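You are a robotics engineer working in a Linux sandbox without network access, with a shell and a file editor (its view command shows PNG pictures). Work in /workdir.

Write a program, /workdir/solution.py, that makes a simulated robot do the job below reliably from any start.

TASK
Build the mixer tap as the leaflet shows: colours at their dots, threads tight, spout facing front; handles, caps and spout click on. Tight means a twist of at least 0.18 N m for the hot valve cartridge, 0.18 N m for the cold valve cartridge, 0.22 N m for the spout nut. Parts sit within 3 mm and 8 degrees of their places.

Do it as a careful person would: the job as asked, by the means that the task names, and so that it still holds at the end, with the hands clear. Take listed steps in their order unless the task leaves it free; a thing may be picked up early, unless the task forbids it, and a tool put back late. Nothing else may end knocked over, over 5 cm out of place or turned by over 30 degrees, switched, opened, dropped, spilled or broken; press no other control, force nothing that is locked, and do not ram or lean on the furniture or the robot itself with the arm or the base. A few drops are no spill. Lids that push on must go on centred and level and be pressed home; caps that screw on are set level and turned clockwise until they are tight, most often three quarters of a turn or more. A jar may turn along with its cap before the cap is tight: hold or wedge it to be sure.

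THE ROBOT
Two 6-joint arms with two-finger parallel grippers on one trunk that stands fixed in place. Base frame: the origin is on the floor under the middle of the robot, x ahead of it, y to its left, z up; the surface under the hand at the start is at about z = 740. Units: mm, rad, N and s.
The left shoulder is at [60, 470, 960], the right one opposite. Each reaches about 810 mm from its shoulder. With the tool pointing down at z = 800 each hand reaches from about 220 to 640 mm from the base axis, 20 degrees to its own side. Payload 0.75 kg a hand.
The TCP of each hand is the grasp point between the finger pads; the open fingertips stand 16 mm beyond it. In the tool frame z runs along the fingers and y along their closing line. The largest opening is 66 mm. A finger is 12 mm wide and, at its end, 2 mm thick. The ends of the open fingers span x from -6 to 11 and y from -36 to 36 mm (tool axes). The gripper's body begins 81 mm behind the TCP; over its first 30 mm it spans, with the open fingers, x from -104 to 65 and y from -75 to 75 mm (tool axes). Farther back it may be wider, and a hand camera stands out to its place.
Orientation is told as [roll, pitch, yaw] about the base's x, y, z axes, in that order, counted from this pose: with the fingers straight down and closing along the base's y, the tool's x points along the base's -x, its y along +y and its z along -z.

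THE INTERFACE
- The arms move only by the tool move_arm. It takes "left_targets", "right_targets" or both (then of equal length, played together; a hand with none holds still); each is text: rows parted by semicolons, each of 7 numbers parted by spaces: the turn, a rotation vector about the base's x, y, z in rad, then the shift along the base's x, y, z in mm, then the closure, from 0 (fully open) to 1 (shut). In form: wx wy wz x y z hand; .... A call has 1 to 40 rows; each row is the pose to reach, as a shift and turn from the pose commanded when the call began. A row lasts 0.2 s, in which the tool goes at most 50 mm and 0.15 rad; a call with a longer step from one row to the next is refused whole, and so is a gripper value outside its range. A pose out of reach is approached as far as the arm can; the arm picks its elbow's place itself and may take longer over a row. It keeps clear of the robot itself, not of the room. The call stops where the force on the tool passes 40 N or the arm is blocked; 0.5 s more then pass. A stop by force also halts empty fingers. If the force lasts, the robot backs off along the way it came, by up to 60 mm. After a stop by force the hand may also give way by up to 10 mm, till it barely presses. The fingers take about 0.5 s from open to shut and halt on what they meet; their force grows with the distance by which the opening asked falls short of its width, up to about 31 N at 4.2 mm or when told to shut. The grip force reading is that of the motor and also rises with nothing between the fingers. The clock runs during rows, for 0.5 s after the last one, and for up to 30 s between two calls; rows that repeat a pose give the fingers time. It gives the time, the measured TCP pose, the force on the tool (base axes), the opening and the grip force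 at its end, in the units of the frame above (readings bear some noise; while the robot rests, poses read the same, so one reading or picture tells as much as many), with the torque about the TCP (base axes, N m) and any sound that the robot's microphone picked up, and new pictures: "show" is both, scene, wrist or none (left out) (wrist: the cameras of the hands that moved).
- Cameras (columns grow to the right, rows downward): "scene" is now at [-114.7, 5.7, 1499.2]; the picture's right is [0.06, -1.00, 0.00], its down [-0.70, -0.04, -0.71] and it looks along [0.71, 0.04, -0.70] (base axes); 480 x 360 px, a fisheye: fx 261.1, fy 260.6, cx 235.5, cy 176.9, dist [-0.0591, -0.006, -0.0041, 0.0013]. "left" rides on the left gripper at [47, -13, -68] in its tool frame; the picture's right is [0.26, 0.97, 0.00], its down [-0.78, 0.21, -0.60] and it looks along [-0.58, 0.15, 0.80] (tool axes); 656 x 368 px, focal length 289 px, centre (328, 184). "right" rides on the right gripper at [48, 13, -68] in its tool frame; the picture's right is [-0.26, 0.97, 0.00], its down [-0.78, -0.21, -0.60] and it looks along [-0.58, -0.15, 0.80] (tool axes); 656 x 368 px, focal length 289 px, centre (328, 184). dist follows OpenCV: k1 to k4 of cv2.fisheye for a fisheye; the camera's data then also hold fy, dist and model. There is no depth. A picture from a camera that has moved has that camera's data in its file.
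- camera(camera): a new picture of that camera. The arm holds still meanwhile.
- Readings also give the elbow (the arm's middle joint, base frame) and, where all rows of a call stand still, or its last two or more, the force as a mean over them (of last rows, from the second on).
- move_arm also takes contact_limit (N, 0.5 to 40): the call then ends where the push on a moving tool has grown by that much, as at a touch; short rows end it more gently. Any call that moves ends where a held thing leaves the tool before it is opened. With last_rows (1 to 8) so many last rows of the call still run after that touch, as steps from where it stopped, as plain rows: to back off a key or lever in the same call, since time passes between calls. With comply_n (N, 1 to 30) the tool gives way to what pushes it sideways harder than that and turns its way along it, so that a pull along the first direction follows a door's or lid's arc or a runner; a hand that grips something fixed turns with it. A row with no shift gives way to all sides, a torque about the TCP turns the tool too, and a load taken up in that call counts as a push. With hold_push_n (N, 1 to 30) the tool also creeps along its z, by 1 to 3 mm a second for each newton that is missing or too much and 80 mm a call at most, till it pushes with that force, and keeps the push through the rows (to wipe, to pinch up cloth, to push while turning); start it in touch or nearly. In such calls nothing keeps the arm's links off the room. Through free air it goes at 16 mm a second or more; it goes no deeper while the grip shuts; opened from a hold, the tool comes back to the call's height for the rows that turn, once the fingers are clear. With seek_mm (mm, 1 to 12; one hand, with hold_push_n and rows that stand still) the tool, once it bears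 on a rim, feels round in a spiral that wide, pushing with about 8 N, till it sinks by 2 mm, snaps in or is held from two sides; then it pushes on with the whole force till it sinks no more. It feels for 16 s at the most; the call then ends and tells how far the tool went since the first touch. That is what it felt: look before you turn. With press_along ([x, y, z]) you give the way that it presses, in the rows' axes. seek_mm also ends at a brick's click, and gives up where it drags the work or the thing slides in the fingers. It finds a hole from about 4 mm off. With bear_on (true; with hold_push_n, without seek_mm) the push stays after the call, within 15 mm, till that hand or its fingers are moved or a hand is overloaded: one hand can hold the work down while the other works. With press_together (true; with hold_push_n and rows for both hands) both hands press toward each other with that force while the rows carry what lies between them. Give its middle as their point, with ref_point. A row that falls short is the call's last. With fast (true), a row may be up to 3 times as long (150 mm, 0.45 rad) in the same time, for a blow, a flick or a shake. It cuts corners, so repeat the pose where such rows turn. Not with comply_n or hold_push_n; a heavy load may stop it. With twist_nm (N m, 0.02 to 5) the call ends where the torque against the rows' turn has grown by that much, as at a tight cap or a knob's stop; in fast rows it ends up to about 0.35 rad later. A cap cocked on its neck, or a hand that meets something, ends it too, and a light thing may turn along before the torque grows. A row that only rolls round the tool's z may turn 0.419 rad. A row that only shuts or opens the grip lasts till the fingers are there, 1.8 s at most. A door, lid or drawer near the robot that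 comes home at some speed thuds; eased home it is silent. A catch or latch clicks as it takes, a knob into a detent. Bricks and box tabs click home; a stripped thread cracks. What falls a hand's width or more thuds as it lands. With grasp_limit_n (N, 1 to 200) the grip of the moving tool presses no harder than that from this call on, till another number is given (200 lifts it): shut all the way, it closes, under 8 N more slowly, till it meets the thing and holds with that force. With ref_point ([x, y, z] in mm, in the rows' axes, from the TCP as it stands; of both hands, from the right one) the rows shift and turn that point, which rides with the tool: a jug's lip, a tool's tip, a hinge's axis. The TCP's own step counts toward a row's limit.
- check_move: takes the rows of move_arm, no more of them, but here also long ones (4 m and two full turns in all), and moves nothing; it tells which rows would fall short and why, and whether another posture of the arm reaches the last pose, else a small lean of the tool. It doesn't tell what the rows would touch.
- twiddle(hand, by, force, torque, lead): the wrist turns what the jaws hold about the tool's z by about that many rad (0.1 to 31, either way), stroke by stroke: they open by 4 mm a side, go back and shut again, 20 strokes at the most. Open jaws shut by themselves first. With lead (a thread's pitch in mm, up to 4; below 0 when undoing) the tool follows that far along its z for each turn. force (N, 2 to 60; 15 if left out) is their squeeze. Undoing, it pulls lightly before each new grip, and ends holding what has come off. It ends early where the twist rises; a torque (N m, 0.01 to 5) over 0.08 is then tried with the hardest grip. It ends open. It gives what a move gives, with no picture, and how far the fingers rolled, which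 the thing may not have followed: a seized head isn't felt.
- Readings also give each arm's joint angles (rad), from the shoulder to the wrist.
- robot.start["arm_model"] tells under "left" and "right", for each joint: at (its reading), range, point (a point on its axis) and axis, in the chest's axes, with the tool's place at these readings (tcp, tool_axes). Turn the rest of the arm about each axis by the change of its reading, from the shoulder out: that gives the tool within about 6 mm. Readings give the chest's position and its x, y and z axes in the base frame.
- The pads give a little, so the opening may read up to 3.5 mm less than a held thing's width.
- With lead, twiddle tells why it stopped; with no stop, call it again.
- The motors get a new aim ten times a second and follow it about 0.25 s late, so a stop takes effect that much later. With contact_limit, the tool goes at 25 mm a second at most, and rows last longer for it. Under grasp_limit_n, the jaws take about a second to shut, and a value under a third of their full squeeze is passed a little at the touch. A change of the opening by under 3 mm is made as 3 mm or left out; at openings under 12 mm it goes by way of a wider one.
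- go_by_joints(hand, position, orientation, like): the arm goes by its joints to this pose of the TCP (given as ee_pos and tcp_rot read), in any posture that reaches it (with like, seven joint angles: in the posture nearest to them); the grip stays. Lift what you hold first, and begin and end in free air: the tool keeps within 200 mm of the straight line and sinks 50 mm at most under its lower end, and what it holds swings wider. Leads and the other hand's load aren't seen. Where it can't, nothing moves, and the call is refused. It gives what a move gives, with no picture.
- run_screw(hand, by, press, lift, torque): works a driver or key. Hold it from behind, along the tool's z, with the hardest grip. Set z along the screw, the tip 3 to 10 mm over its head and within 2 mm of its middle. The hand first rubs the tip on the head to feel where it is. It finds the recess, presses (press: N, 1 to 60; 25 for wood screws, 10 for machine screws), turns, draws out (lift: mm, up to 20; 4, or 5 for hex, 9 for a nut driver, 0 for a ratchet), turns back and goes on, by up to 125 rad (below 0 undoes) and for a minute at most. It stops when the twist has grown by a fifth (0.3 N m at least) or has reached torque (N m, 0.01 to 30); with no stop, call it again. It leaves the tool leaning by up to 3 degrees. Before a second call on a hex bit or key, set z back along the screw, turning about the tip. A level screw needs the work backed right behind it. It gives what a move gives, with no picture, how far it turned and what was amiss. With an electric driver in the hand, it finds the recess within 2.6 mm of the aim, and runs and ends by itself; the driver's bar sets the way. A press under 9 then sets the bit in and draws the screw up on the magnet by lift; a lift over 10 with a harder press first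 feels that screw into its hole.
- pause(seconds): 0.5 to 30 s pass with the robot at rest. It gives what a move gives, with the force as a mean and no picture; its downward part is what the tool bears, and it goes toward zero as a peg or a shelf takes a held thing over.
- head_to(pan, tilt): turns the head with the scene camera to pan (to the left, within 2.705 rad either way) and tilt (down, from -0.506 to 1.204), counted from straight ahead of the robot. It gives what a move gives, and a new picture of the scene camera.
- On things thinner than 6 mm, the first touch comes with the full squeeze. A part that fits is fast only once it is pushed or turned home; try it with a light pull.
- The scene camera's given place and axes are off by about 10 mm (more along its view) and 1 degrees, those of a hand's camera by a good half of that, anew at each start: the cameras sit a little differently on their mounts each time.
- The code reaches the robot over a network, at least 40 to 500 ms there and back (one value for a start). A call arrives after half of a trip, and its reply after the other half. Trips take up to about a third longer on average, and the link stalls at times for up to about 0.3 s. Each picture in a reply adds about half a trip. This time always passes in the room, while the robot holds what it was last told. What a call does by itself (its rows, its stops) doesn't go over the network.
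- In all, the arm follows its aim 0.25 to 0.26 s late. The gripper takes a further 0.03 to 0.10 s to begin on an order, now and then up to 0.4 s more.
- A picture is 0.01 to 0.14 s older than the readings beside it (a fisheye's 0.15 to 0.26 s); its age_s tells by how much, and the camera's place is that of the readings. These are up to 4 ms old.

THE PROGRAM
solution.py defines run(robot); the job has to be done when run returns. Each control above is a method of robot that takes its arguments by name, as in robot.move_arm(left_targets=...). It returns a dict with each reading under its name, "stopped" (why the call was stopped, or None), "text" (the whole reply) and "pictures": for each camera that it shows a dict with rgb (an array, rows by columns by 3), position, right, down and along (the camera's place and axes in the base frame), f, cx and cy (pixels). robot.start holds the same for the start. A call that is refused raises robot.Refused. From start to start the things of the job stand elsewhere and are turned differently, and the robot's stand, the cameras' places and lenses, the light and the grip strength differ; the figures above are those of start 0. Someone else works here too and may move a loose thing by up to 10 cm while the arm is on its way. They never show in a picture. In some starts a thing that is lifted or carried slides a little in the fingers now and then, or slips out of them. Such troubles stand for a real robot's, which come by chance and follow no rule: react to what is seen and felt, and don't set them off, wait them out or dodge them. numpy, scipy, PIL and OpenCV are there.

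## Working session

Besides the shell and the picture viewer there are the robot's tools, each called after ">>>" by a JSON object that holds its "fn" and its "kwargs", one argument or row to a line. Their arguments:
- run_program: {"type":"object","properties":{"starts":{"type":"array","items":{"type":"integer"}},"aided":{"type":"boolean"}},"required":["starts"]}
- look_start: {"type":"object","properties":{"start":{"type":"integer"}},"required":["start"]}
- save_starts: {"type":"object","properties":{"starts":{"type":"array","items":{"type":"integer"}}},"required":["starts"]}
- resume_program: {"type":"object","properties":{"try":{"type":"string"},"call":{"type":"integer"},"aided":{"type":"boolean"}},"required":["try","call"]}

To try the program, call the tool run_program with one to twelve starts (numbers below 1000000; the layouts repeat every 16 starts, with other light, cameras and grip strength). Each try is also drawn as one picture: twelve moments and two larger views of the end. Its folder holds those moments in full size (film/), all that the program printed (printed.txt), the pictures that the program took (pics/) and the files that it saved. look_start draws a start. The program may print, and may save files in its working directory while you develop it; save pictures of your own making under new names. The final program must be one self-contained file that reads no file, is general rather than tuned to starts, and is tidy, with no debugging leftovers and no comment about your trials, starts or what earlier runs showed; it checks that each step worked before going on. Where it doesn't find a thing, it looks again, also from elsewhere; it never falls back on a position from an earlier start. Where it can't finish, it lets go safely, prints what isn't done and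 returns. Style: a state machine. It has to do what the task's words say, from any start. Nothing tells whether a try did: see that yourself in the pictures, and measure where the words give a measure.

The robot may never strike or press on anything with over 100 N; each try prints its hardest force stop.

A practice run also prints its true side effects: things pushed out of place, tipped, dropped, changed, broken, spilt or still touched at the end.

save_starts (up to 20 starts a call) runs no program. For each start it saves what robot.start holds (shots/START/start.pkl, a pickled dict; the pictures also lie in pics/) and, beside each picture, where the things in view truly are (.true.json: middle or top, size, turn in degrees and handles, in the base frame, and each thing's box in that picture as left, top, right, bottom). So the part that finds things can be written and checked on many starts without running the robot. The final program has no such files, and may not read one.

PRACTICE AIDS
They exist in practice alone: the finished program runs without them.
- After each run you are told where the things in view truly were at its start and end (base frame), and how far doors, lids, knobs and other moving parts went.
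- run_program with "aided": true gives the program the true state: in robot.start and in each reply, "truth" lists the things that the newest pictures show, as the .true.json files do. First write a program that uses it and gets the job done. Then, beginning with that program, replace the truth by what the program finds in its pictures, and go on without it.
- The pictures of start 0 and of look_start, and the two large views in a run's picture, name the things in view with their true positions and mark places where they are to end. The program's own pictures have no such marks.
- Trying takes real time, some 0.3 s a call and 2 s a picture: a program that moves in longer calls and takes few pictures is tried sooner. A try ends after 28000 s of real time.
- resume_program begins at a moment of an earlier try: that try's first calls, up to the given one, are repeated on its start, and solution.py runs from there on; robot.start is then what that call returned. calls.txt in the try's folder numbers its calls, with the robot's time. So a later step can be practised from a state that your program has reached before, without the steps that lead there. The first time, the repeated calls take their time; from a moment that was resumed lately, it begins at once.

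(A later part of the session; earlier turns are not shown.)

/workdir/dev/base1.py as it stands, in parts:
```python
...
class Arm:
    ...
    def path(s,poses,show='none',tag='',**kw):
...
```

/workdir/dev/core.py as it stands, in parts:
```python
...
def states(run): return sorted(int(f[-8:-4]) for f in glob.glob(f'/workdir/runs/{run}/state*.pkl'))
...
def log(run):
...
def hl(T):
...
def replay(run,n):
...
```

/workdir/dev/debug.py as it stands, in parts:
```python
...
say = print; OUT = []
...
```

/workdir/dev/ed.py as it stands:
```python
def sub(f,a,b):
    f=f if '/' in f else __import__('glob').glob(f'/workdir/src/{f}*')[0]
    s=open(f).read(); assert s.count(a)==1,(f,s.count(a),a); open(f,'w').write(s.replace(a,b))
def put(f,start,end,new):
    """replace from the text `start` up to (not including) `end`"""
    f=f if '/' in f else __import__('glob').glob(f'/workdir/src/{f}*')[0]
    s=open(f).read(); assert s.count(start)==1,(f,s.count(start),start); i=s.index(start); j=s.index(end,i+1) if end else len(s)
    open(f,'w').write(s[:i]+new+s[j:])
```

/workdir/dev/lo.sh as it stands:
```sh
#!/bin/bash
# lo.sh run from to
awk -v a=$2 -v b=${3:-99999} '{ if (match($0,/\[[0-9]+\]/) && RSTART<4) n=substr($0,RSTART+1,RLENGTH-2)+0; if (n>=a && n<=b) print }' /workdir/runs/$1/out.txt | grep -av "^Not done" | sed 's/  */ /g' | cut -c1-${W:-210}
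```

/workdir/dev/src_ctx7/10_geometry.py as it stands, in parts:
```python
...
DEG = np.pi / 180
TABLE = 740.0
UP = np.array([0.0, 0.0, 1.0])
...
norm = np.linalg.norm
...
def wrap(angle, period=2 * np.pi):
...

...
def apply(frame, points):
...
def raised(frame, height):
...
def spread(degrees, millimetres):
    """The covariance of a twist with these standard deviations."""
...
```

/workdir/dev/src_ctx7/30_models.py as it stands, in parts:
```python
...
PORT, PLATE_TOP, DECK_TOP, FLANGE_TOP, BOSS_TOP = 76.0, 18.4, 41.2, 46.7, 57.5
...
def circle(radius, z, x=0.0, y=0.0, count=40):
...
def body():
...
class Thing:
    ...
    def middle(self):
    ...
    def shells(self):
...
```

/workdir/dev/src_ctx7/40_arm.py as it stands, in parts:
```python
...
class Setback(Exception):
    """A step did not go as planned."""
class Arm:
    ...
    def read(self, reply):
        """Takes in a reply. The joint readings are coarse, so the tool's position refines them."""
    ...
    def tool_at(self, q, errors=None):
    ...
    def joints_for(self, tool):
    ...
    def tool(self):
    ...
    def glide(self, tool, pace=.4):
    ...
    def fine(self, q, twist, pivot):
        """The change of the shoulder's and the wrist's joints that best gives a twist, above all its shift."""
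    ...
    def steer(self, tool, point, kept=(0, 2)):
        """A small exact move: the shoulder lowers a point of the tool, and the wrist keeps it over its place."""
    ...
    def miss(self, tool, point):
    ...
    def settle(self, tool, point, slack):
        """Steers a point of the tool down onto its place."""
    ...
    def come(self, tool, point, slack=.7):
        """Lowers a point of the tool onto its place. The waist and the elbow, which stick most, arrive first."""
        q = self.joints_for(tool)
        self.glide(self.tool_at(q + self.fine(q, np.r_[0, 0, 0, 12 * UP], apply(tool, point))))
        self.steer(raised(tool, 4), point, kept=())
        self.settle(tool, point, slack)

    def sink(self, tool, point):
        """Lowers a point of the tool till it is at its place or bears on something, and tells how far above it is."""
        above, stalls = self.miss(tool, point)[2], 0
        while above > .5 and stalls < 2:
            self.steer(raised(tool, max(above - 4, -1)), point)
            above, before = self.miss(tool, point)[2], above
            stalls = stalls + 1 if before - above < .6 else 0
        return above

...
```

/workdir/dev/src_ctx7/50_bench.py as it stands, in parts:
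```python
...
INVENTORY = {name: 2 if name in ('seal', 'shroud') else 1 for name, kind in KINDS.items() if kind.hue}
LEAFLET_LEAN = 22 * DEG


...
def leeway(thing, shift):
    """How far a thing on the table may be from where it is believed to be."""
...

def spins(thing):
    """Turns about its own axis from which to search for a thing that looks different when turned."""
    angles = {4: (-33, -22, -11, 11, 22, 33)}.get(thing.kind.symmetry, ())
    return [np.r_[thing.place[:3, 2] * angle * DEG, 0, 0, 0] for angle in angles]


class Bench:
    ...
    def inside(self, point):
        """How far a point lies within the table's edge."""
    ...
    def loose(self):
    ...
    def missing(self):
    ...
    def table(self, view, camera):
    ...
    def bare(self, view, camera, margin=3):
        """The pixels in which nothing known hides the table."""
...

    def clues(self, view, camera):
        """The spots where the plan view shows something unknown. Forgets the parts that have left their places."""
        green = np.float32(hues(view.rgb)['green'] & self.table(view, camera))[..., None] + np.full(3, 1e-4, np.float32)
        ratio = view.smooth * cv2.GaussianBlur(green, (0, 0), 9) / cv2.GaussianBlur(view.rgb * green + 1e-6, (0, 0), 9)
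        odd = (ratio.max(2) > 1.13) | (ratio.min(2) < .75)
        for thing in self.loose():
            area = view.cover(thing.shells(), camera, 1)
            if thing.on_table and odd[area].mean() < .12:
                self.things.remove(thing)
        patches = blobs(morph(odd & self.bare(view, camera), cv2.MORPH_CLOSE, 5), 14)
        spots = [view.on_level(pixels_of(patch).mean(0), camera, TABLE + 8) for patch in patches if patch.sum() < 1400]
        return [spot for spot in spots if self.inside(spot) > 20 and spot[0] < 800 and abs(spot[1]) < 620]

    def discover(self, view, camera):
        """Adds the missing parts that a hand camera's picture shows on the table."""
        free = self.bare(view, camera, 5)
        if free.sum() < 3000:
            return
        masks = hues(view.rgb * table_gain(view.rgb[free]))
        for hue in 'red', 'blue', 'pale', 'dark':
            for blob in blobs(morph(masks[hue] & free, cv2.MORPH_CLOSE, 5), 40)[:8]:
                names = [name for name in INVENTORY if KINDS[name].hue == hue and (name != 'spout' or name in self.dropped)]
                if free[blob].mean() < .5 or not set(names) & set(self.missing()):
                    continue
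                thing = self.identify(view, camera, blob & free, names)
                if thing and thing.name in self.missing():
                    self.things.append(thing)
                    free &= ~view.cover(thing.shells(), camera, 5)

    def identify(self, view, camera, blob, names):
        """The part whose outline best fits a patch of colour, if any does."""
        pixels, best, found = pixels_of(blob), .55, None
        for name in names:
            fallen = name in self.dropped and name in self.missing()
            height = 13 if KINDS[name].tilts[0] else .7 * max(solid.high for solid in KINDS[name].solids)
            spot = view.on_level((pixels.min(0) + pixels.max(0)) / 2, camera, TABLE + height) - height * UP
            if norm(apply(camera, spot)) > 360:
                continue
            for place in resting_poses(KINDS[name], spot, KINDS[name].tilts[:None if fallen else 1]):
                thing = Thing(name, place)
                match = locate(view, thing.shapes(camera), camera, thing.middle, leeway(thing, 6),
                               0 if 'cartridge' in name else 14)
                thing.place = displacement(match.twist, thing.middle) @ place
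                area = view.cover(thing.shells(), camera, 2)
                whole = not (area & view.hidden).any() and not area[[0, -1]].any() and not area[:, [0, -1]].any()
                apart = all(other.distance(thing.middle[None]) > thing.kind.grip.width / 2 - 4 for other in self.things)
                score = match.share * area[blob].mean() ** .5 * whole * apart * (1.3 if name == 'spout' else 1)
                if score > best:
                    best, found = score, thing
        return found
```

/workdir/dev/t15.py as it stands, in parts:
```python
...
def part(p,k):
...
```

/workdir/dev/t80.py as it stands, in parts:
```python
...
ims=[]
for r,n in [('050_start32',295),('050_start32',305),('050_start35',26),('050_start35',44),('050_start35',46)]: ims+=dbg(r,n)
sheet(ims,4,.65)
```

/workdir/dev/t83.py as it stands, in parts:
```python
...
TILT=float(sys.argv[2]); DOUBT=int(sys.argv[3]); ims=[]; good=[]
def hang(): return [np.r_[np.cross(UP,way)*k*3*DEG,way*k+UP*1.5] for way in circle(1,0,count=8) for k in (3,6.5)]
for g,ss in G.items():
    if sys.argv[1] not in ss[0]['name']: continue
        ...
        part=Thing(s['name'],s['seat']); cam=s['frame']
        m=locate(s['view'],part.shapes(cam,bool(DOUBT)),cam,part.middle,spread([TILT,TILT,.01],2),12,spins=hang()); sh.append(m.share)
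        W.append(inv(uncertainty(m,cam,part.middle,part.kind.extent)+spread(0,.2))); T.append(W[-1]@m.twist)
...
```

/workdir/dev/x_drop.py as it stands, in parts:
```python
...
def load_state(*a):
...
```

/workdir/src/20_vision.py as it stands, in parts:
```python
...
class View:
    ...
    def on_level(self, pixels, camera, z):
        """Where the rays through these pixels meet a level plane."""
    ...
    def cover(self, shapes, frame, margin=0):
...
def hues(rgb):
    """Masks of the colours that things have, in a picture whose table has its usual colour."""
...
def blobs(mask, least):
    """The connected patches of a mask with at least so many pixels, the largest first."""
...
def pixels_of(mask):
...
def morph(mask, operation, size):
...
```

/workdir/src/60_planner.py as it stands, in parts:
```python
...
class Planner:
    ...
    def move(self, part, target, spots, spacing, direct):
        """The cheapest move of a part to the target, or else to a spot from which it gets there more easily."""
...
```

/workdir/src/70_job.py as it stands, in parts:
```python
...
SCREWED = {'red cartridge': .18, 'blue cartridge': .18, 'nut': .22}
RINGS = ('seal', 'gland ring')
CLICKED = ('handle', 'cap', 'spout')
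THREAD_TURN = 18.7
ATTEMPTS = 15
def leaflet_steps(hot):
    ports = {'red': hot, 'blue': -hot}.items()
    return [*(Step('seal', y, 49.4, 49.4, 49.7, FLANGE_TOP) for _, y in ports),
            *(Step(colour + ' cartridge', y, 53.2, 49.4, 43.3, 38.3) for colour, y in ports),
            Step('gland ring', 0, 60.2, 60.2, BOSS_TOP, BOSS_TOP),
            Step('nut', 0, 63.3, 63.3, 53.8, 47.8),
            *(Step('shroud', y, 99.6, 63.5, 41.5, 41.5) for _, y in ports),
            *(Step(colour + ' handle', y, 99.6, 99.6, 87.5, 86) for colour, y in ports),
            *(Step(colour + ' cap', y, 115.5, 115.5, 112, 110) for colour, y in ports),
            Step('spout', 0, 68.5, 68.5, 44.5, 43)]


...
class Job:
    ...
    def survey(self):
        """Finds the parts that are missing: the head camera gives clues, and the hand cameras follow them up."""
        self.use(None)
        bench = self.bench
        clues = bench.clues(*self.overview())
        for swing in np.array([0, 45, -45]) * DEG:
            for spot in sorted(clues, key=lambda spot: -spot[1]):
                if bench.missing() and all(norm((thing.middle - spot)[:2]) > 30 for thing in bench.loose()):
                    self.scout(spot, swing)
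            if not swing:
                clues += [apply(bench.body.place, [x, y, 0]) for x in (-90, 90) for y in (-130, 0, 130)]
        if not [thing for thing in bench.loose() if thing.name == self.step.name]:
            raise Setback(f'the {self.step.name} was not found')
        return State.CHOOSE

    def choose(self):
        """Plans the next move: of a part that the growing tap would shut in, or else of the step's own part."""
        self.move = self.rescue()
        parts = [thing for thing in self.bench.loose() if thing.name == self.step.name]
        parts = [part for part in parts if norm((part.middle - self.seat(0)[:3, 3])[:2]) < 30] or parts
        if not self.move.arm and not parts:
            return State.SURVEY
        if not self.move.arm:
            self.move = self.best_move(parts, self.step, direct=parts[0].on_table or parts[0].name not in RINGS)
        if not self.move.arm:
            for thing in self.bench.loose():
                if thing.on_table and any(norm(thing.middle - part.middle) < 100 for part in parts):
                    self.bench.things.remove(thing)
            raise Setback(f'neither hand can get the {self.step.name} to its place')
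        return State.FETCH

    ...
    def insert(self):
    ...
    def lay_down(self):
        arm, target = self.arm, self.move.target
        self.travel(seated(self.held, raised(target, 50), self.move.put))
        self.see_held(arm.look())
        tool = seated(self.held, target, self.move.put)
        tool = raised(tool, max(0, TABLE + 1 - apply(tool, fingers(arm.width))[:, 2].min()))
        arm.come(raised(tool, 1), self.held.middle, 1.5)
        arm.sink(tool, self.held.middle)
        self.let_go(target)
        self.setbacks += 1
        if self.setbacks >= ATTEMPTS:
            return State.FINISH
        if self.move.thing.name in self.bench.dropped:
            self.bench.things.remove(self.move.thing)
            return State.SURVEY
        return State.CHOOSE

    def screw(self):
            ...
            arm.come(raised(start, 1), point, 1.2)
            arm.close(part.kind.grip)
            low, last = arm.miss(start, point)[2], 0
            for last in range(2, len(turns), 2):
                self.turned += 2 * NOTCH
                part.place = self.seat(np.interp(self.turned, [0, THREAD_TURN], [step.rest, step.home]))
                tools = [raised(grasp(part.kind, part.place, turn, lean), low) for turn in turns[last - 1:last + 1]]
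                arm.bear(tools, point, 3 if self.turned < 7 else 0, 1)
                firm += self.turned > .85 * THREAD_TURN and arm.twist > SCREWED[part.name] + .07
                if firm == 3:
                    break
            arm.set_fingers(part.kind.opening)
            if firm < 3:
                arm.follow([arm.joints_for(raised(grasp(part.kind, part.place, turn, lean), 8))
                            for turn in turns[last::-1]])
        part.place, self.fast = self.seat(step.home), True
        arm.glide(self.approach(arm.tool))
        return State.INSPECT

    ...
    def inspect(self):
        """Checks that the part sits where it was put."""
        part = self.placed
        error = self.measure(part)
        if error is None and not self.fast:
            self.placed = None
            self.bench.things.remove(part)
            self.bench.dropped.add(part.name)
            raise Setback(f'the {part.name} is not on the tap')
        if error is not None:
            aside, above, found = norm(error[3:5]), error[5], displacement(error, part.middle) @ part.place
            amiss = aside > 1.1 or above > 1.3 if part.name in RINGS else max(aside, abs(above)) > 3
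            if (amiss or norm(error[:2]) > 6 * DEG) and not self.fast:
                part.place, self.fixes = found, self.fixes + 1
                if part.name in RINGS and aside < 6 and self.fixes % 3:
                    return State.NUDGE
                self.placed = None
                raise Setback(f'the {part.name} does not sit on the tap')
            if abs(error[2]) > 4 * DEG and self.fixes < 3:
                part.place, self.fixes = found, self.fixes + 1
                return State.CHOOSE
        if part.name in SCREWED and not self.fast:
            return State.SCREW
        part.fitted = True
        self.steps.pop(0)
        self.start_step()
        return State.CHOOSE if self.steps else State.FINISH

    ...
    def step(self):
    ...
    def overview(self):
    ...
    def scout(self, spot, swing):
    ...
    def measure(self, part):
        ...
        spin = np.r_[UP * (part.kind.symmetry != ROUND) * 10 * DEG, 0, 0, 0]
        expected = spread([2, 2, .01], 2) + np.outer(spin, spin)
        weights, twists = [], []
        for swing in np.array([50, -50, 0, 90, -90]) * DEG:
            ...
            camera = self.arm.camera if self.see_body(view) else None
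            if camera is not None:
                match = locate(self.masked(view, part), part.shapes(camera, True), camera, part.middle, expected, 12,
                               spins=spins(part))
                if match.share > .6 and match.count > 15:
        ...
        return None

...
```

```bash
cd /workdir/dev; python - <<'EOF'
s=open('t83.py').read()
s=s.replace("spread([TILT,TILT,.01],2),12,spins=hang())","spread([TILT,TILT,.01],[1,1,2])+4*SL.T@SL,12,spins=hang())").replace("for g,ss in G.items():","SL=np.array([np.r_[np.cross(UP,way)*3*DEG,way] for way in circle(1,0,count=8)])\nfor g,ss in G.items():").replace("(3,6.5)","(3,7)")
open('t83.py','w').write(s)
EOF
python t83.py gland 2 1; python t83.py gland 2 0;  python t83.py seal 2 1
```

```text
22
[[ 0.89  0.14  0.1  -0.11]
 [ 0.92  0.21  0.11  0.05]
 [ 0.95  0.48  0.52  0.31]
 [ 0.98  1.39  0.78  0.58]
 [ 0.98  1.91  0.82  0.65]]
22
[[ 0.84  0.14  0.09 -0.13]
 [ 0.85  0.2   0.11  0.04]
 [ 0.93  0.47  0.51  0.31]
 [ 0.97  1.41  0.78  0.57]
 [ 0.98  1.92  0.82  0.65]]
('042_start29', 129) [0.9  0.85] [-2.6  2.8] [1.7 1.  0.6] (array([2., 1., 2.]), 6)
('042_start29', 169) [0.94 0.93] [-21.8   3.5] [ 1.7  8.8 -0.4] (array([2., 9., 1.]), 22)
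('042_start30', 61) [0.85 0.93] [-4.6  2.3] [1.3 1.5 0.5] (array([1., 2., 2.]), 7)
('042_start31', 189) [0.93 0.9 ] [-4.   6.6] [2.5 1.5 0.7] (array([2., 2., 2.]), 8)
('042_start31', 217) [0.9  0.93] [ -7.2 -12.7] [-4.5  3.3 -0.6] (array([-5.,  3.,  1.]), 18)
('044_start17', 103) [0.93 0.98] [-0.4 -0.4] [0.5 0.6 0.2] (array([1., 1., 2.]), 5)
('044_start21', 124) [0.85 0.87] [6.1 1.2] [ 1.  -2.7  0.7] (array([ 1., -3.,  2.]), 9)
('050_start36', 98) [0.95 0.9 ] [ 9.1 15.6] [ 5.5 -3.1 -0.1] (array([ 5., -3.,  1.]), 19)
('050_start36', 111) [0.93 0.95] [ 5.9 10.3] [ 3.7 -2.2  0.4] (array([ 4., -2.,  2.]), 12)
('050_start38', 79) [0.84 0.95] [-10.6  15.4] [6.2 4.4 0.4] (array([6., 4., 1.]), 23)
('050_start38', 96) [0.87 0.95] [-6.7 14.6] [ 6.   2.1 -0.6] (array([6., 3., 1.]), 20)
('050_start38', 108) [0.87 0.98] [-5.1 12.4] [ 6.1  1.9 -1.4] (array([6., 3., 1.]), 21)
('050_start41', 111) [0.95 1.  ] [1.7 0.2] [ 0.3 -0.8  0.2] (array([ 0., -1.,  2.]), 4)
54
[[ 0.9   0.06  0.06 -1.06]
 [ 0.91  0.1   0.07 -0.85]
 [ 0.97  0.52  0.28 -0.51]
 [ 1.    1.22  0.55 -0.34]
 [ 1.    1.91  0.59 -0.29]]
```

View /workdir/pics/m.png

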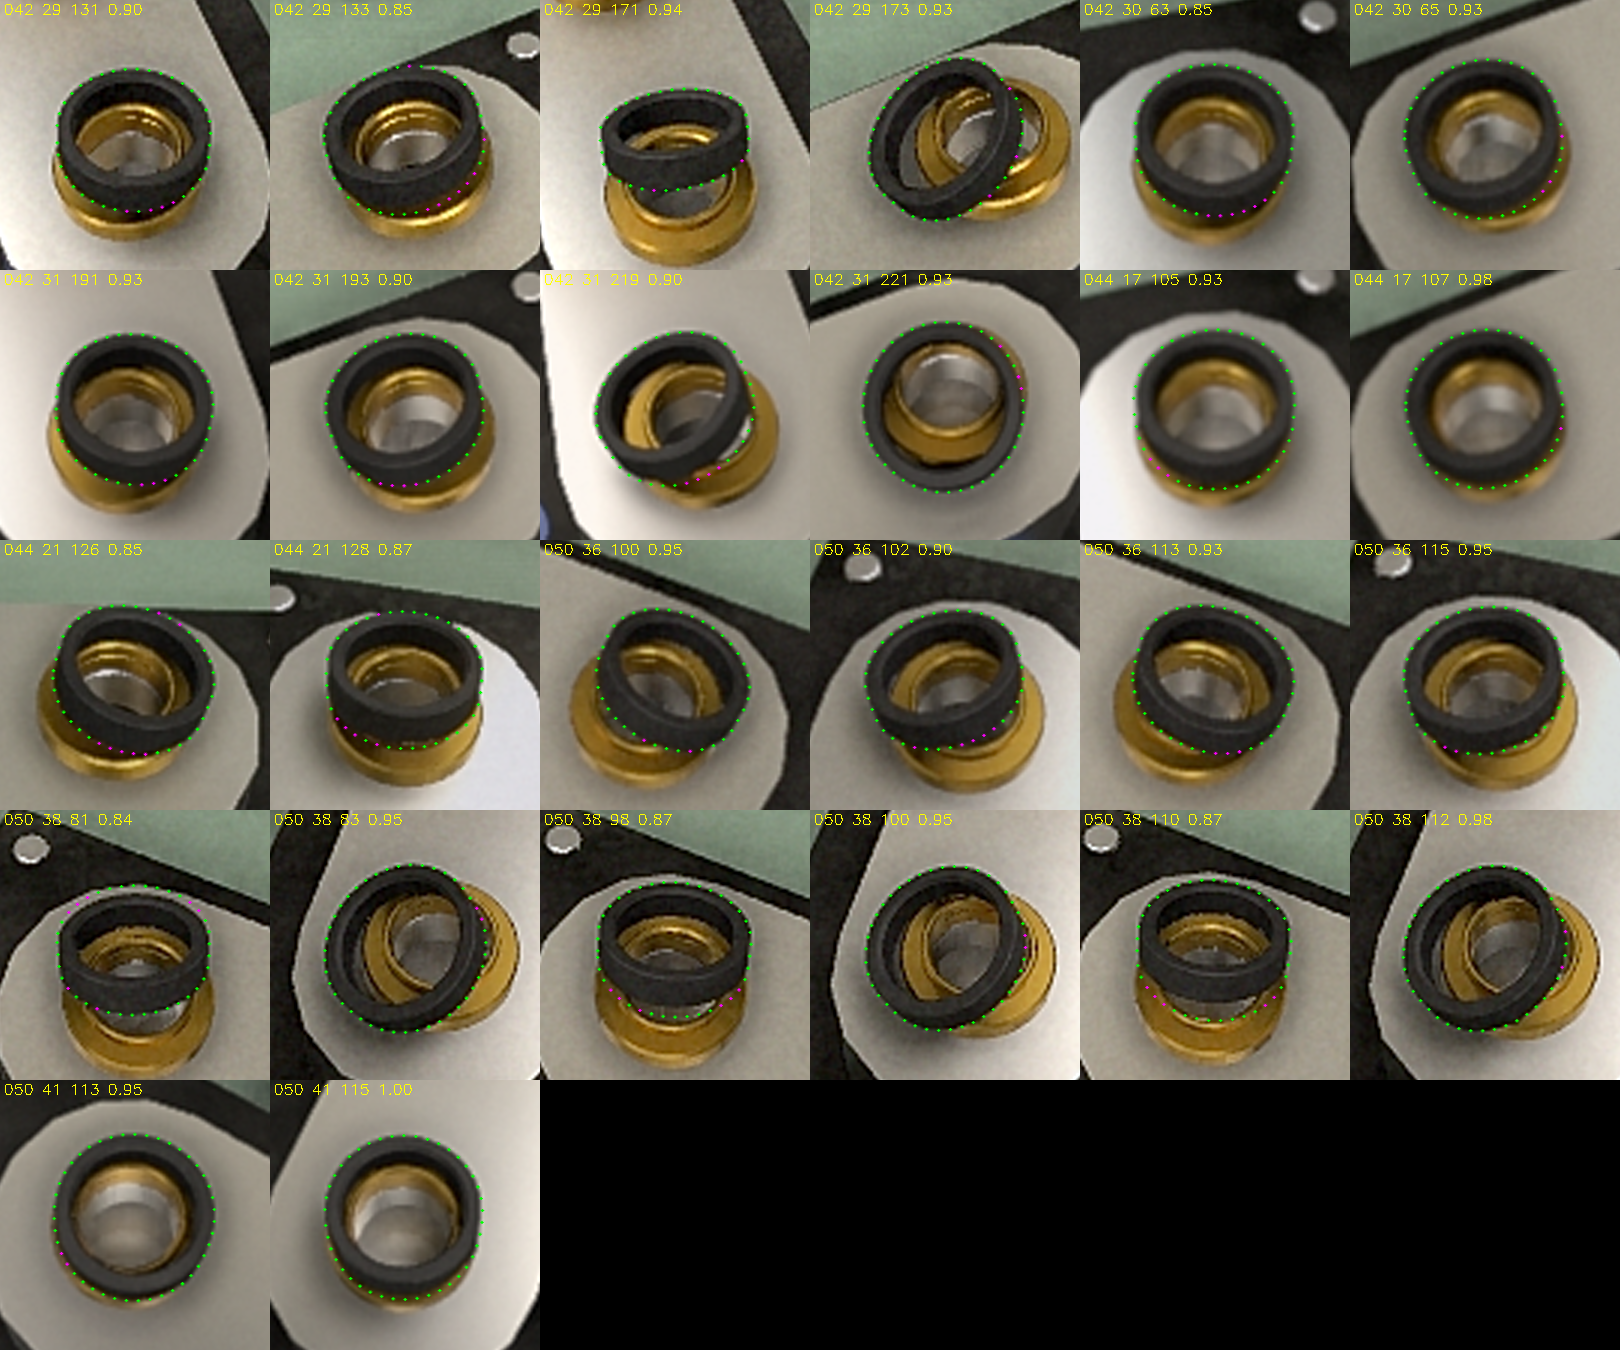

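```bash
cd /workdir; W=190 dev/lo.sh 050_start38 280 318 | grep -av "fit see_body" | tail -32; echo; W=190 dev/lo.sh 050_start34 525 560 | grep -av "fit see_body"
```

```text
 [281] settle foot [ 0. 0.1 54.2] tilt 0.4
 [284] sink foot [-0.3 -2.9 53.4] tilt 2.0
INSERT: the red cartridge does not go in
[284] t=515 RECOVER red cartridge
[285] t=516 CARRY red cartridge
 [287] fit see_held 0.97 119 r[ 0.3 -3.9 0.5] t[ 0.8 -0.1 -0.7]
[287] t=518 INSERT red cartridge
 [290] come foot [-0.2 0.5 56.7] tilt 0.4
 [291] fit see_held 0.95 118 r[ 0.2 -3.9 0.5] t[ 0.8 -0.1 -0.9]
 [291] sink foot [-0.3 0.4 56.7] tilt 0.4
 [297] settle foot [ 1.7 0.4 56.2] tilt 0.5
 [299] sink foot [ 1.3 -0.5 56.4] tilt 0.6
INSERT: the red cartridge does not go in
[299] t=531 RECOVER red cartridge
[300] t=533 LAY_DOWN red cartridge
 [302] fit see_held 0.98 121 r[ 0.2 -3.9 0.4] t[ 0.9 -0.1 -0.7]
LAY_DOWN: the left hand did not get to its place
[306] t=543 RECOVER red cartridge
[307] t=545 LAY_DOWN red cartridge
 [309] fit see_held 0.96 119 r[ 0.1 -4. 0.3] t[ 0.9 -0.1 -0.7]
LAY_DOWN: the left hand did not get to its place
[313] t=552 RECOVER red cartridge
[314] t=554 LAY_DOWN red cartridge
 [316] fit see_held 0.98 121 r[ 0.1 -4. 0.2] t[ 0.8 -0.1 -0.7]
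LAY_DOWN: the left hand did not get to its place

 [527] come miss [-0.1 0.7 -8.9] a1.4
 [528] close w 43.2
[529] t=1104 CARRY nut
 [532] fit see_held 0.62 166 r[-0.2 -0.7 -0. ] t[ 0.6 0.3 -0.2]
[532] t=1116 INSERT nut
 [535] come foot [-0.1 0.6 71.1] tilt 0.2
 [536] fit see_held 0.89 235 r[-0.1 0.1 0.3] t[0.2 0. 1.7]
 [537] sink foot [-0.3 -0.8 67.7] tilt 0.3
 [540] settle foot [ 0.1 0.6 65.8] tilt 0.4
 [543] sink foot [ 0. -0.3 53.8] tilt 0.2
[543] t=1128 RELEASE nut
 [546] ~~ stopped in row 4 (right hand): the force on the tool passed its limit at 45 N (the readings are from after the stop); the commanded pose is now the measured one
RELEASE: the right arm was stopped: stopped in row 4 (right hand): the force on the tool passed its limit at 45 N (the readings are from after the stop); the commanded pose is now the measur
[546] t=1132 RECOVER nut
 [548] ~~ stopped in row 5 (right hand): the force on the tool passed its limit at 40 N (the readings are from after the stop); the commanded pose is now the measured one
RECOVER: the right arm was stopped: stopped in row 5 (right hand): the force on the tool passed its limit at 40 N (the readings are from after the stop); the commanded pose is now the measur
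[548] t=1135 RECOVER nut
[552] t=1140 INSPECT nut
 [554] fit measure 0.88 95 r[ 0.1 -0.1 -0. ] t[ 0.1 -0.1 -0.3]
 [556] fit measure 0.90 92 r[-0.1 0.1 -0. ] t[-0.1 0.1 0.1]
 measured nut (array([ 0., -0., -0.]), array([ 0.1, 0.1, -0.2]))
 truth [('spout nut', [490.0, 50.0, 804.0], 0, -32.0)]
[556] t=1150 SCREW nut
```

```bash
cd /workdir; W=190 dev/lo.sh 050_start36 572 622 | grep -av "fit see_body"; echo; W=190 dev/lo.sh 050_start44 650 682 | grep -av "fit see_body"; echo; W=190 dev/lo.sh 050_start36 695 745 | grep -av "fit see_body"
```

```text
 [580] stroke z-0.1 8 9 11 10 5 4 10 11 11 
 [595] stroke z-0.5 6 5 16 8 10 11 5 9 14 
 [610] stroke z-0.4 36 28(xy7.1) 39(xy13.8)(z1.8) [615] ~~ stopped in row 3 (left hand): the force on the tool passed its limit at 41 N (the readings are from after the stop); the commanded 
SCREW: the left arm was stopped: stopped in row 3 (left hand): the force on the tool passed its limit at 41 N (the readings are from after the stop); the commanded pose is now the measured o
[615] t=1198 RECOVER nut
[619] t=1204 INSPECT nut
 [621] fit measure 0.85 62 r[-0.7 -1. -0. ] t[ 0. -0.3 1.3]

 [651] stroke z-1.5 7(xy1.7)(z-1.6) 10(z-3.1) 24(z-4.0) 7(xy2.0)(z-1.6) 
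 [662] stroke z-0.7 9(z-2.0) 11(z-2.3) 26(z-2.3) 8 
 [672] stroke z-2.0 2(z-3.0) 32(xy6.1)(z-2.7) [676] ~~ stopped in row 3 (left hand): the force on the tool passed its limit at 40 N (the readings are from after the stop); the commanded pose
SCREW: the left arm was stopped: stopped in row 3 (left hand): the force on the tool passed its limit at 40 N (the readings are from after the stop); the commanded pose is now the measured o
[676] t=1380 RECOVER nut
[680] t=1386 INSPECT nut
 [682] fit measure 0.93 50 r[ 0.2 -0.4 -0. ] t[ 0.1 -0.1 -0.3]

 [697] come miss [ 0. -0.2 -4.1] a0.1
 [698] close w 36.2
[699] t=1335 CARRY shroud
 [701] fit see_held 0.89 106 r[-0.1 -0.5 -0. ] t[-0.4 0. 0.3]
[701] t=1339 INSERT shroud
 [704] come foot [-0.1 0.3 71.5] tilt 0.1
 [705] fit see_held 0.90 107 r[-0.2 -0.6 0.1] t[-0.3 0. 0.1]
 [706] sink foot [ 0.7 0.3 69. ] tilt 0.1
 [709] settle foot [-0.8 -0.1 66.2] tilt 0.3
 [713] sink foot [ 0.7 -0.5 61.7] tilt 0.6
INSERT: the shroud does not go in
[713] t=1352 RECOVER shroud
[714] t=1354 CARRY shroud
 [716] fit see_held 0.93 110 r[-0.1 -0.5 -0. ] t[-0.4 0. 0.3]
[716] t=1356 INSERT shroud
 [719] come foot [-0.1 1.3 69.9] tilt 0.2
 [720] fit see_held 0.89 106 r[-0.2 -0.5 0.1] t[-0.3 0. 0.2]
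 [720] sink foot [-0.1 1.4 70.2] tilt 0.3
 [722] settle foot [ 0.2 0.5 66.9] tilt 0.2
 [726] sink foot [ 0.4 -0.5 61.5] tilt 0.1
INSERT: the shroud does not go in
[726] t=1367 RECOVER shroud
[727] t=1369 CARRY shroud
 [729] fit see_held 0.90 107 r[-0.2 -0.5 0.1] t[-0.4 0. 0.2]
[729] t=1370 INSERT shroud
 [732] come foot [ 1.3 0. 71.4] tilt 0.5
 [733] fit see_held 0.88 105 r[-0.3 -0.5 0.1] t[-0.4 0. 0.2]
 [734] sink foot [ 0.6 0.3 69.3] tilt 0.5
 [739] settle foot [ 0.2 -0.3 67.1] tilt 0.3
```

```bash
cd /workdir; for d in runs/044_* runs/050_*; do grep -a -B1 "stroke.*\(INSPECT\|stopped\)" $d/out.txt | grep -av "^--" | sed 's/\[[0-9]*\]//g; s/stroke//; s/t=[0-9]* INSPECT//; s/~~ stopped.*/STOP/; s/  */ /g; s/cartridge//' | paste - - | sed "s/^/${d:5:3} ${d:14} /" | cut -c1-220; done | grep -a "nut\|STOP"; echo; for d in runs/050_*; do grep -a -B1 "stroke.*\(INSPECT\|stopped\)" $d/out.txt | grep -av "^--" | sed 's/\[[0-9]*\]//g; s/stroke//; s/t=[0-9]* INSPECT//; s/~~ stopped.*/STOP/; s/  */ /g; s/cartridge//' | paste - - | sed "s/^/${d:5:3} ${d:14} /" | cut -c1-220; done | grep -av "nut\|STOP"
```

```text
044 17  z-2.3 5 9 3 6 5 9 9 11 10 	 z-0.7 27 28 28(xy6.6) 32(xy5.2) 3(xy6.9) 41(xy5.8)(z1.2) 35(xy4.6) nut
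044 21  z-2.4 2(xy2.6)(z-1.3) 21(xy6.8) 31(xy4.1) 5 17 28(xy1.5) 9 	 z-0.1 0(xy2.1)(z-1.6) 34(xy6.0)(z-1.4) nut
044 23  z-0.4 2 1 0 3 8 2 0 38 	 z-0.1 16 28(z-1.5) 1(z-1.7) 16(xy1.6)(z-1.7) 35 0 15 31 nut
044 29  z-2.9 14 28 	 z-3.7 30(xy1.9) 38 nut
044 30  z-1.6 2 7 8 12 6 9 10 9 19 	 z0.2 9 40(xy4.6) 55(xy11.2) 35(xy9.2) nut
044 31  z-4.1 19(xy1.9) 34 	 z-0.2 5(xy3.3) 41 nut
050 33  z-1.2 5 4 7 7 2 6 10 7 12 	 z-1.7 28 10 35(xy5.5) 30(xy4.2) 10(xy6.1)(z1.2) 15 34 nut
050 34  z0.4 8 15 11 30 	 z-0.4 20 32(z-1.6) 11(z-1.5) 32 nut
050 36  z-0.5 6 5 16 8 10 11 5 9 14 	 z-0.4 36 28(xy7.1) 39(xy13.8)(z1.8) STOP
050 36  z-1.2 9(xy2.0) 23(xy6.5) 22(xy6.9) 1(xy6.6) 18 39(xy2.4) 4(xy6.5) 14(xy6.6) 4(xy14.6) 	 z-1.7 0 17(xy6.4) 7(xy9.1) 20(xy8.7) 43(xy5.6) 31(xy2.7) nut
050 37  z0.4 34(xy3.8)(z-1.7) 5(xy8.6) 18 27 8 13 30(xy1.9) 	 z0.7 34(z-1.7) nut
050 39  z0.5 2 2 9 0 1 0 23 28 	 z-0.1 34(z-2.0) 19(xy1.9)(z-2.8) 30(xy6.9)(z-2.6) 35(xy3.1)(z-2.9) nut
050 40  z-0.8 2 6 4 7 4 3 11 8 11 	 z-0.2 30 14 40(xy2.5) 0(xy5.5) 16 47(xy2.0) nut
050 41  z-0.5 5 20 26 1(z-1.2) 15 36 4 13(xy1.7) 	 z-0.4 7(xy1.6) 20(xy1.9) 33(z-2.3) nut
050 43  z-1.0 5 22(xy1.6)(z-2.1) 34(z-3.2) 7(xy3.1)(z-2.6) 	 z-0.2 5 30(z-1.3) nut
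050 44  z-0.7 9(z-2.0) 11(z-2.3) 26(z-2.3) 8 	 z-2.0 2(z-3.0) 32(xy6.1)(z-2.7) STOP
050 44  z-1.6 7(z-1.6) 25(z-2.4) 37(z-3.3) 	 z-0.0 3(z-1.3) 23(z-2.5) 35(z-3.4) nut

050 32  z0.1 1 4 3 2 9 9 8 8 13 	 z0.3 27 32 31 red 
050 33  z-2.6 13 5 0 3 2 28(xy1.6) 	 z-3.0 23 40 35 red 
050 33  z0.6 3 6 1 6 6 8 8 11 15 	 z-0.8 21 29 33 29 blue 
050 34  z-1.7 2 5 3 6 4 6 7 7 13 	 z-0.7 31 38 41 red 
050 34  z-2.8 5(xy2.3) 1(xy2.4) 2(xy2.4) 5(xy2.9) 32(xy3.0) 	 z-2.7 38(xy1.5) 24 41 blue 
050 36  z0.6 8 9 9 9 6 13 13 15 9 	 z0.1 34 28 21 19 22 31 red 
050 36  z-2.3 6 2 1 10 8 27 33 	 z-0.9 30 blue 
050 37  z-0.2 4 8 6 4 9 10 6 1 11 	 z0.2 30 31(xy1.6) 29(xy2.1) red 
050 37  z0.4 5 0 2 10 21 	 z-1.1 29 21 10 25 29(xy1.9) blue 
050 39  z-1.7 4 2 7 2 7 8 11 3 12 	 z0.9 33 28 18 14 23 24(xy1.6) 28 red 
050 39  z-2.7 3 3 14 7 10 33(xy1.5) 26(xy2.4) 	 z-2.9 37 blue 
050 40  z-1.2 9 6 3 3 8 9 3 9 10 	 z-3.5 31 23 22 21 32 28 red 
050 40  z-3.6 6 5 2 1 6 31 17 	 z0.2 30 35 blue 
050 41  z-2.7 3 3 4 2 1 1 1 1 7 	 z-2.4 33 26(xy1.7) 23 28 red 
050 41  z0.0 7 0 2 26 14 	 z-1.6 37 28 blue 
050 43  z-0.9 11 8 1 5 6 9 9 8 8 	 z-0.5 28 17 22 23 24 31 34 red 
050 43  z-0.3 29 31 17 25 7(xy2.4) 	 z-0.1 21 33 blue 
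050 44  z-0.8 25 17 22 20 24 23 28 27 18 	 z-0.9 17 24 24 24 24 30 red 
050 44  z0.7 11 0 21 19 26 	 z-2.5 35 31 blue 
```

```bash
cd /workdir; cat runs/044_*/out.txt runs/050_*/out.txt | grep -a "come miss" | sed 's/.*miss *\[//; s/\].*//' | awk '{print $3}' | sort -n | awk '{a[NR]=$1} END {print NR; for(i=1;i<=25;i++) printf "%s ",a[i]; print ""; print a[int(NR*.25)],a[int(NR/2)],a[int(NR*.75)],a[NR]}'; cd dev; python - <<'EOF'
from core import *
def trace(run,a,b):
    L=log(run); s=max(s for s in states(run) if s<=a); job,st=load_state(run,s); arm=job.move.arm
    say(run,st,hl(job.move.pick),hl(job.move.put),arm.side)
    for n in range(a,b+1):
        e=L[n]; d=e['d']
        if e['name']!='move_arm' or arm.side+'_targets' not in e['kw']: say(n,e['name']); continue
        rows=np.array([[float(v) for v in r.split()] for r in e['kw'][arm.side+'_targets'].split(';')]); arm.read(d)
        say(n,len(rows),rows[-1,3:6].round(1),'q',arm.q.round(3),'tool',arm.tool[:3,3].round(1),'F',arm.force.round(),'w',arm.width,[(t['centre'],t['tilt']) for t in d.get('truth',[]) if job.step.name.split()[-1] in t['name']][:1])
trace('050_start34',521,529); trace('050_start34',541,549); trace('050_start38',301,306)
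EOF
```

```text
268
-8.9 -5. -4.1 -3.4 -3.1 -3. -2.9 -2.8 -2.8 -2.6 -2.6 -2.6 -2.5 -2.5 -2.4 -2.4 -2.4 -2.4 -2.3 -2.2 -2.1 -2.1 -2.1 -2.1 -2. 
-1.1 -0.4 0.2 2.4
050_start34 inspect h-20 l30 h39 l30 right
521 12 [-47.9  32.8 -25.6] q [ 1.05  0.78  1.04 -0.39  0.92  0.89] tool [439.1  41.7 884.9] F [1. 2. 2.] w 66.0 [([490.0, 50.0, 801.0], 0)]
522 camera
523 27 [ 258.5 -240.3  -68.3] q [ 0.47  1.05  0.76 -0.27  0.85 -2.54] tool [ 688.2 -202.7  813.4] F [-1. -0.  2.] w 54.7 [([490.0, 50.0, 801.0], 0)]
524 camera
525 4 [  9.4   1.7 -31.4] q [ 0.47  1.14  0.69 -0.28  0.83 -2.52] tool [ 694.2 -202.3  777.5] F [-10.  -4.   2.] w 54.7 [([490.0, 50.0, 801.0], 0)]
526 7 [ -5.3  -2.4 -28.2] q [ 0.47  1.18  0.7  -0.29  0.8  -2.51] tool [ 692.1 -203.3  753.8] F [-10.  -4.   4.] w 54.5 [([490.0, 50.0, 801.0], 0)]
527 4 [ 4.7  2.3 -0.2] q [ 0.47  1.18  0.7  -0.3   0.77 -2.5 ] tool [ 696.8 -200.4  753.9] F [-3.  0.  4.] w 54.7 [([490.0, 50.0, 801.0], 0)]
528 2 [-0.  0. -0.] q [ 0.47  1.18  0.7  -0.31  0.75 -2.5 ] tool [ 698.1 -200.7  753.5] F [4. 4. 9.] w 43.2 [([490.0, 50.0, 801.0], 0)]
529 5 [ 3.9  2.  53.5] q [ 0.47  1.14  0.74 -0.29  0.78 -2.52] tool [ 693.2 -202.   769.5] F [ 8.  4. -4.] w 43.2 [([490.0, 50.0, 801.0], 0)]
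050_start34 insert h180 l-30 h-121 l-30 right
541 2 [ 0.1 -0.5 -3.9] q [0.84 0.94 0.97 0.2  0.66 2.85] tool [497.8  45.9 815.6] F [1. 1. 2.] w 43.2 [([490.0, 51.0, 812.0], 1)]
542 2 [-1.1  0.3 -3.7] q [0.84 0.95 0.98 0.2  0.66 2.85] tool [496.9  45.1 810.4] F [-1. -2.  1.] w 43.2 [([490.0, 50.0, 807.0], 1)]
543 2 [ 0.8  0.8 -3.4] q [0.84 0.95 0.98 0.2  0.65 2.85] tool [497.1  45.1 807.5] F [-7. -9.  4.] w 43.2 [([490.0, 50.0, 804.0], 0)]
544 4 [ 1.3 -0.5 13.7] q [0.84 0.95 0.98 0.21 0.64 2.84] tool [497.2  45.  807.7] F [7. 8. 2.] w 43.2 [([490.0, 50.0, 804.0], 0)]
545 2 [-0.  0.  0.] q [0.84 0.95 0.99 0.21 0.64 2.84] tool [496.4  44.7 806.6] F [ 3.  5. -1.] w 54.2 [([490.0, 50.0, 804.0], 0)]
546 6 [-10.8 -20.8  50.9] q [0.84 0.94 1.02 0.21 0.63 2.77] tool [491.3  42.1 803.4] F [-2. -2. -4.] w 54.6 [([490.0, 50.0, 804.0], 0)]
547 2 [-0. -0.  0.] q [0.85 0.94 1.02 0.21 0.63 2.79] tool [490.5  43.  803.8] F [-1. -0. -2.] w 65.7 [([490.0, 50.0, 804.0], 0)]
548 10 [ -8.2 -16.5 119.6] q [0.85 0.94 1.02 0.2  0.64 2.77] tool [489.1  42.  802.9] F [ 1.  2. -4.] w 65.8 [([490.0, 50.0, 804.0], 0)]
549 2 [-0. -0.  0.] q [0.85 0.94 1.01 0.2  0.64 2.79] tool [491.4  44.4 808.3] F [-7. -7.  1.] w 65.7 [([490.0, 50.0, 804.0], 0)]
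050_start38 recover h-138 l30 h170 l-60 left
301 21 [-173.6   40.2  -78.6] q [ 0.79  0.55  1.71  0.52  1.   -1.99] tool [319.2 112.1 816.1] F [ 1. -1.  2.] w 25.6 [([308.0, 105.0, 804.0], 92)]
302 camera
303 4 [  2.4  -1.3 -35. ] q [ 0.79  0.64  1.71  0.56  0.93 -2.05] tool [319.6 111.1 778. ] F [-1.  2.  1.] w 25.6 [([308.0, 104.0, 766.0], 92)]
304 3 [-0.8 -1.  -7.5] q [ 0.79  0.65  1.71  0.56  0.93 -2.05] tool [319.1 112.  771.7] F [-4.  4.  8.] w 25.6 [([308.0, 105.0, 760.0], 93)]
305 3 [-0.3  0.  -5. ] q [ 0.79  0.65  1.71  0.56  0.92 -2.05] tool [319.6 111.  771.8] F [-4.  6. 13.] w 25.6 [([308.0, 104.0, 760.0], 93)]
306 3 [-0.8  2.2 -5.4] q [ 0.79  0.65  1.71  0.57  0.92 -2.06] tool [320.3 110.1 771.9] F [-3.  6. 18.] w 25.6 [([309.0, 103.0, 760.0], 93)]
```

```bash
cd /workdir; python - <<'EOF'
import sys; sys.path.insert(0,'dev')
from ed import *
# --- bench: search for all parts, clues split from forgetting
put('50',"    def clues(self, view, camera):","    def discover(",'''    def oddities(self, view):
        """The pixels of the plan view that differ from the bare table around them."""
        green = np.float32(hues(view.rgb)['green'])[..., None] + np.full(3, 1e-4, np.float32)
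        ratio = view.smooth * cv2.GaussianBlur(green, (0, 0), 9) / cv2.GaussianBlur(view.rgb * green + 1e-6, (0, 0), 9)
        return (ratio.max(2) > 1.13) | (ratio.min(2) < .75)

    def clues(self, view, camera):
        """The spots where the plan view shows something unknown."""
        patches = blobs(morph(self.oddities(view) & self.bare(view, camera), cv2.MORPH_CLOSE, 5), 14)
        spots = [view.on_level(pixels_of(patch).mean(0), camera, TABLE + 8) for patch in patches if patch.sum() < 1400]
        return [spot for spot in spots if self.inside(spot) > 20 and spot[0] < 800 and abs(spot[1]) < 620]

    def forget(self, spots, radius):
        """Forgets the parts on the table that lie near some spots."""
        for thing in self.loose():
            if thing.on_table and any(norm(thing.middle - spot) < radius for spot in spots):
                self.things.remove(thing)

    def review(self, view, camera):
        """Forgets the parts that the plan view shows to be gone, or near something that may have knocked them."""
        odd = self.oddities(view)
        self.forget([thing.middle for thing in self.loose() if odd[view.cover(thing.shells(), camera, 1)].mean() < .12], 1)
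        self.forget(self.clues(view, camera), 45)

''')
sub('50',"    def oddities(self, view):","    def oddities(self, view, camera):")
sub('50',"green = np.float32(hues(view.rgb)['green'])[..., None]","green = np.float32(hues(view.rgb)['green'] & self.table(view, camera))[..., None]")
sub('50',"morph(self.oddities(view) &","morph(self.oddities(view, camera) &")
sub('50',"odd = self.oddities(view)","odd = self.oddities(view, camera)")
sub('50',"""leeway(thing, 6),
                               0 if 'cartridge' in name else 14)""","leeway(thing, 6), 14)")
put('70',"        bench = self.bench\n        clues","        if not [thing for thing in bench.loose()",'''        bench, overview = self.bench, self.overview()
        bench.review(*overview)
        shaded = [apply(bench.body.place, [x, y, 0]) for x in (-90, 90) for y in (-130, 0, 130)]
        for swing in 0, 45, -45:
            known = len(bench.things)
            for spot in sorted(bench.clues(*overview) + shaded * bool(swing), key=lambda spot: -spot[1]):
                if bench.missing() and all(norm((thing.middle - spot)[:2]) > 30 for thing in bench.things[known:]):
                    self.scout(spot, (swing + wrap(23 * self.setbacks, 60)) * DEG)
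''')
put('70',"            for thing in self.bench.loose():\n                if thing.on_table and any(","            raise Setback(f'neither hand can get the","            self.bench.forget([part.middle for part in parts], 100)\n")
# --- rings
sub('50',"""def spins(thing):""",'''def slides(thing):
    """The twists by which a ring slides a millimetre off its collar, tipping as it goes."""
    ways = circle(1, 0, count=8 * (thing.name in RINGS))
    return np.c_[np.cross(UP, ways) * 3 * DEG, ways]


def spins(thing):''')
sub('50',"LEAFLET_LEAN = 22 * DEG\n","RINGS = ('seal', 'gland ring')\nLEAFLET_LEAN = 22 * DEG\n")
sub('70',"RINGS = ('seal', 'gland ring')\n","")
sub('70',"""        expected = spread([2, 2, .01], 2) + np.outer(spin, spin)
        weights, twists = [], []""","""        expected = spread([2, 2, .01], 2) + np.outer(spin, spin) + 4 * slides(part).T @ slides(part)
        starts = [*spins(part), *3 * slides(part), *7 * slides(part)]
        weights, twists = [], []""")
sub('70',"""expected, 12,
                               spins=spins(part))""","""expected, 12,
                               spins=starts)""")
sub('70',"amiss = aside > 1.1 or above > 1.3 if part.name in RINGS else max(aside, abs(above)) > 3",
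 "amiss = max(aside, 2 * above) > 1.1 + self.fixes / 5 if part.name in RINGS else max(aside, abs(above)) > 3")
sub('70',"49.4, 49.4, 49.7, FLANGE_TOP)","49.4, 49.4, 49.7, 46.2)")
sub('70',"60.2, 60.2, BOSS_TOP, BOSS_TOP)","60.2, 60.2, 57.5, 57.8)")
sub('70',"aside < 6 and self.fixes % 3","aside < 8 and self.fixes % 3")
# --- screwing
sub('70',"""                firm += self.turned > .85 * THREAD_TURN and arm.twist > SCREWED[part.name] + .07
                if firm == 3:
""","""                if self.turned > .85 * THREAD_TURN:
                    margin = np.interp(self.turned - THREAD_TURN, [5, 12], [.07, .02])
                    slipping = norm(arm.miss(tools[-1], point)[:2]) > 5
                    firm += (arm.twist > SCREWED[part.name] + margin) + 2 * slipping
                if firm >= 3:
""")
# --- come, lay down
put('40',"        q = self.joints_for(tool)\n        self.glide(self.tool_at(q + self.fine","    def sink(",'''        q = self.joints_for(tool)
        for height in 4, 12:
            self.glide(self.tool_at(q + self.fine(q, np.r_[0, 0, 0, (height + 8) * UP], apply(tool, point))))
            self.steer(raised(tool, height), point, kept=())
            self.settle(tool, point, slack)
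            if self.miss(tool, point)[2] > -4.5:
                break

''')
sub('70',"arm.come(raised(tool, 1), self.held.middle, 1.5)","arm.come(raised(tool, 8), self.held.middle, 1.5)")
EOF
cat > dev/t84.py <<'EOF'
from core import *
import time
for r,ns in [('050_start32',[295,301,305]),('050_start35',[26,44]),('050_start33',[296,300,302,304,306,309,311,313,317,319]),('050_start37',[44,46,50,58,162,166,168])]:
    for n in ns:
        job,view=replay(r,n); b=job.bench; k=len(b.things); t=time.time(); b.discover(view,job.arm.camera)
        say(r,n,[(x.name,x.middle.round().tolist()) for x in b.things[k:]],round(time.time()-t,1))
EOF
cd dev; python t84.py; cd ..; python dev/sh.py 050_start33 296-323 --raw -c 4 -s .32
```

```text
050_start32 295 [] 2.6
050_start32 301 [] 1.2
050_start32 305 [] 1.3
050_start35 26 [('red cartridge', [617.0, 382.0, 753.0]), ('red cap', [648.0, 216.0, 745.0])] 3.6
050_start35 44 [('red cartridge', [617.0, 383.0, 753.0])] 1.2
050_start33 296 [] 0.0
050_start33 300 [] 0.0
050_start33 302 [] 0.0
050_start33 304 [] 0.0
050_start33 306 [] 0.0
050_start33 309 [('blue cartridge', [278.0, 88.0, 753.0])] 1.2
050_start33 311 [] 0.0
050_start33 313 [] 0.0
050_start33 317 [] 0.0
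050_start33 319 [] 0.0
050_start37 44 [('red cartridge', [343.0, 340.0, 753.0])] 1.4
050_start37 46 [('red cartridge', [343.0, 340.0, 753.0])] 1.2
050_start37 50 [('shroud', [379.0, 101.0, 766.0]), ('gland ring', [578.0, 44.0, 744.0])] 2.7
050_start37 58 [('red cartridge', [342.0, 340.0, 753.0])] 1.3
050_start37 162 [('red cartridge', [343.0, 340.0, 753.0])] 1.2
050_start37 166 [('red cartridge', [343.0, 340.0, 753.0])] 1.2
050_start37 168 [('red cartridge', [343.0, 340.0, 753.0])] 1.2
12 (708, 1680, 3)
```

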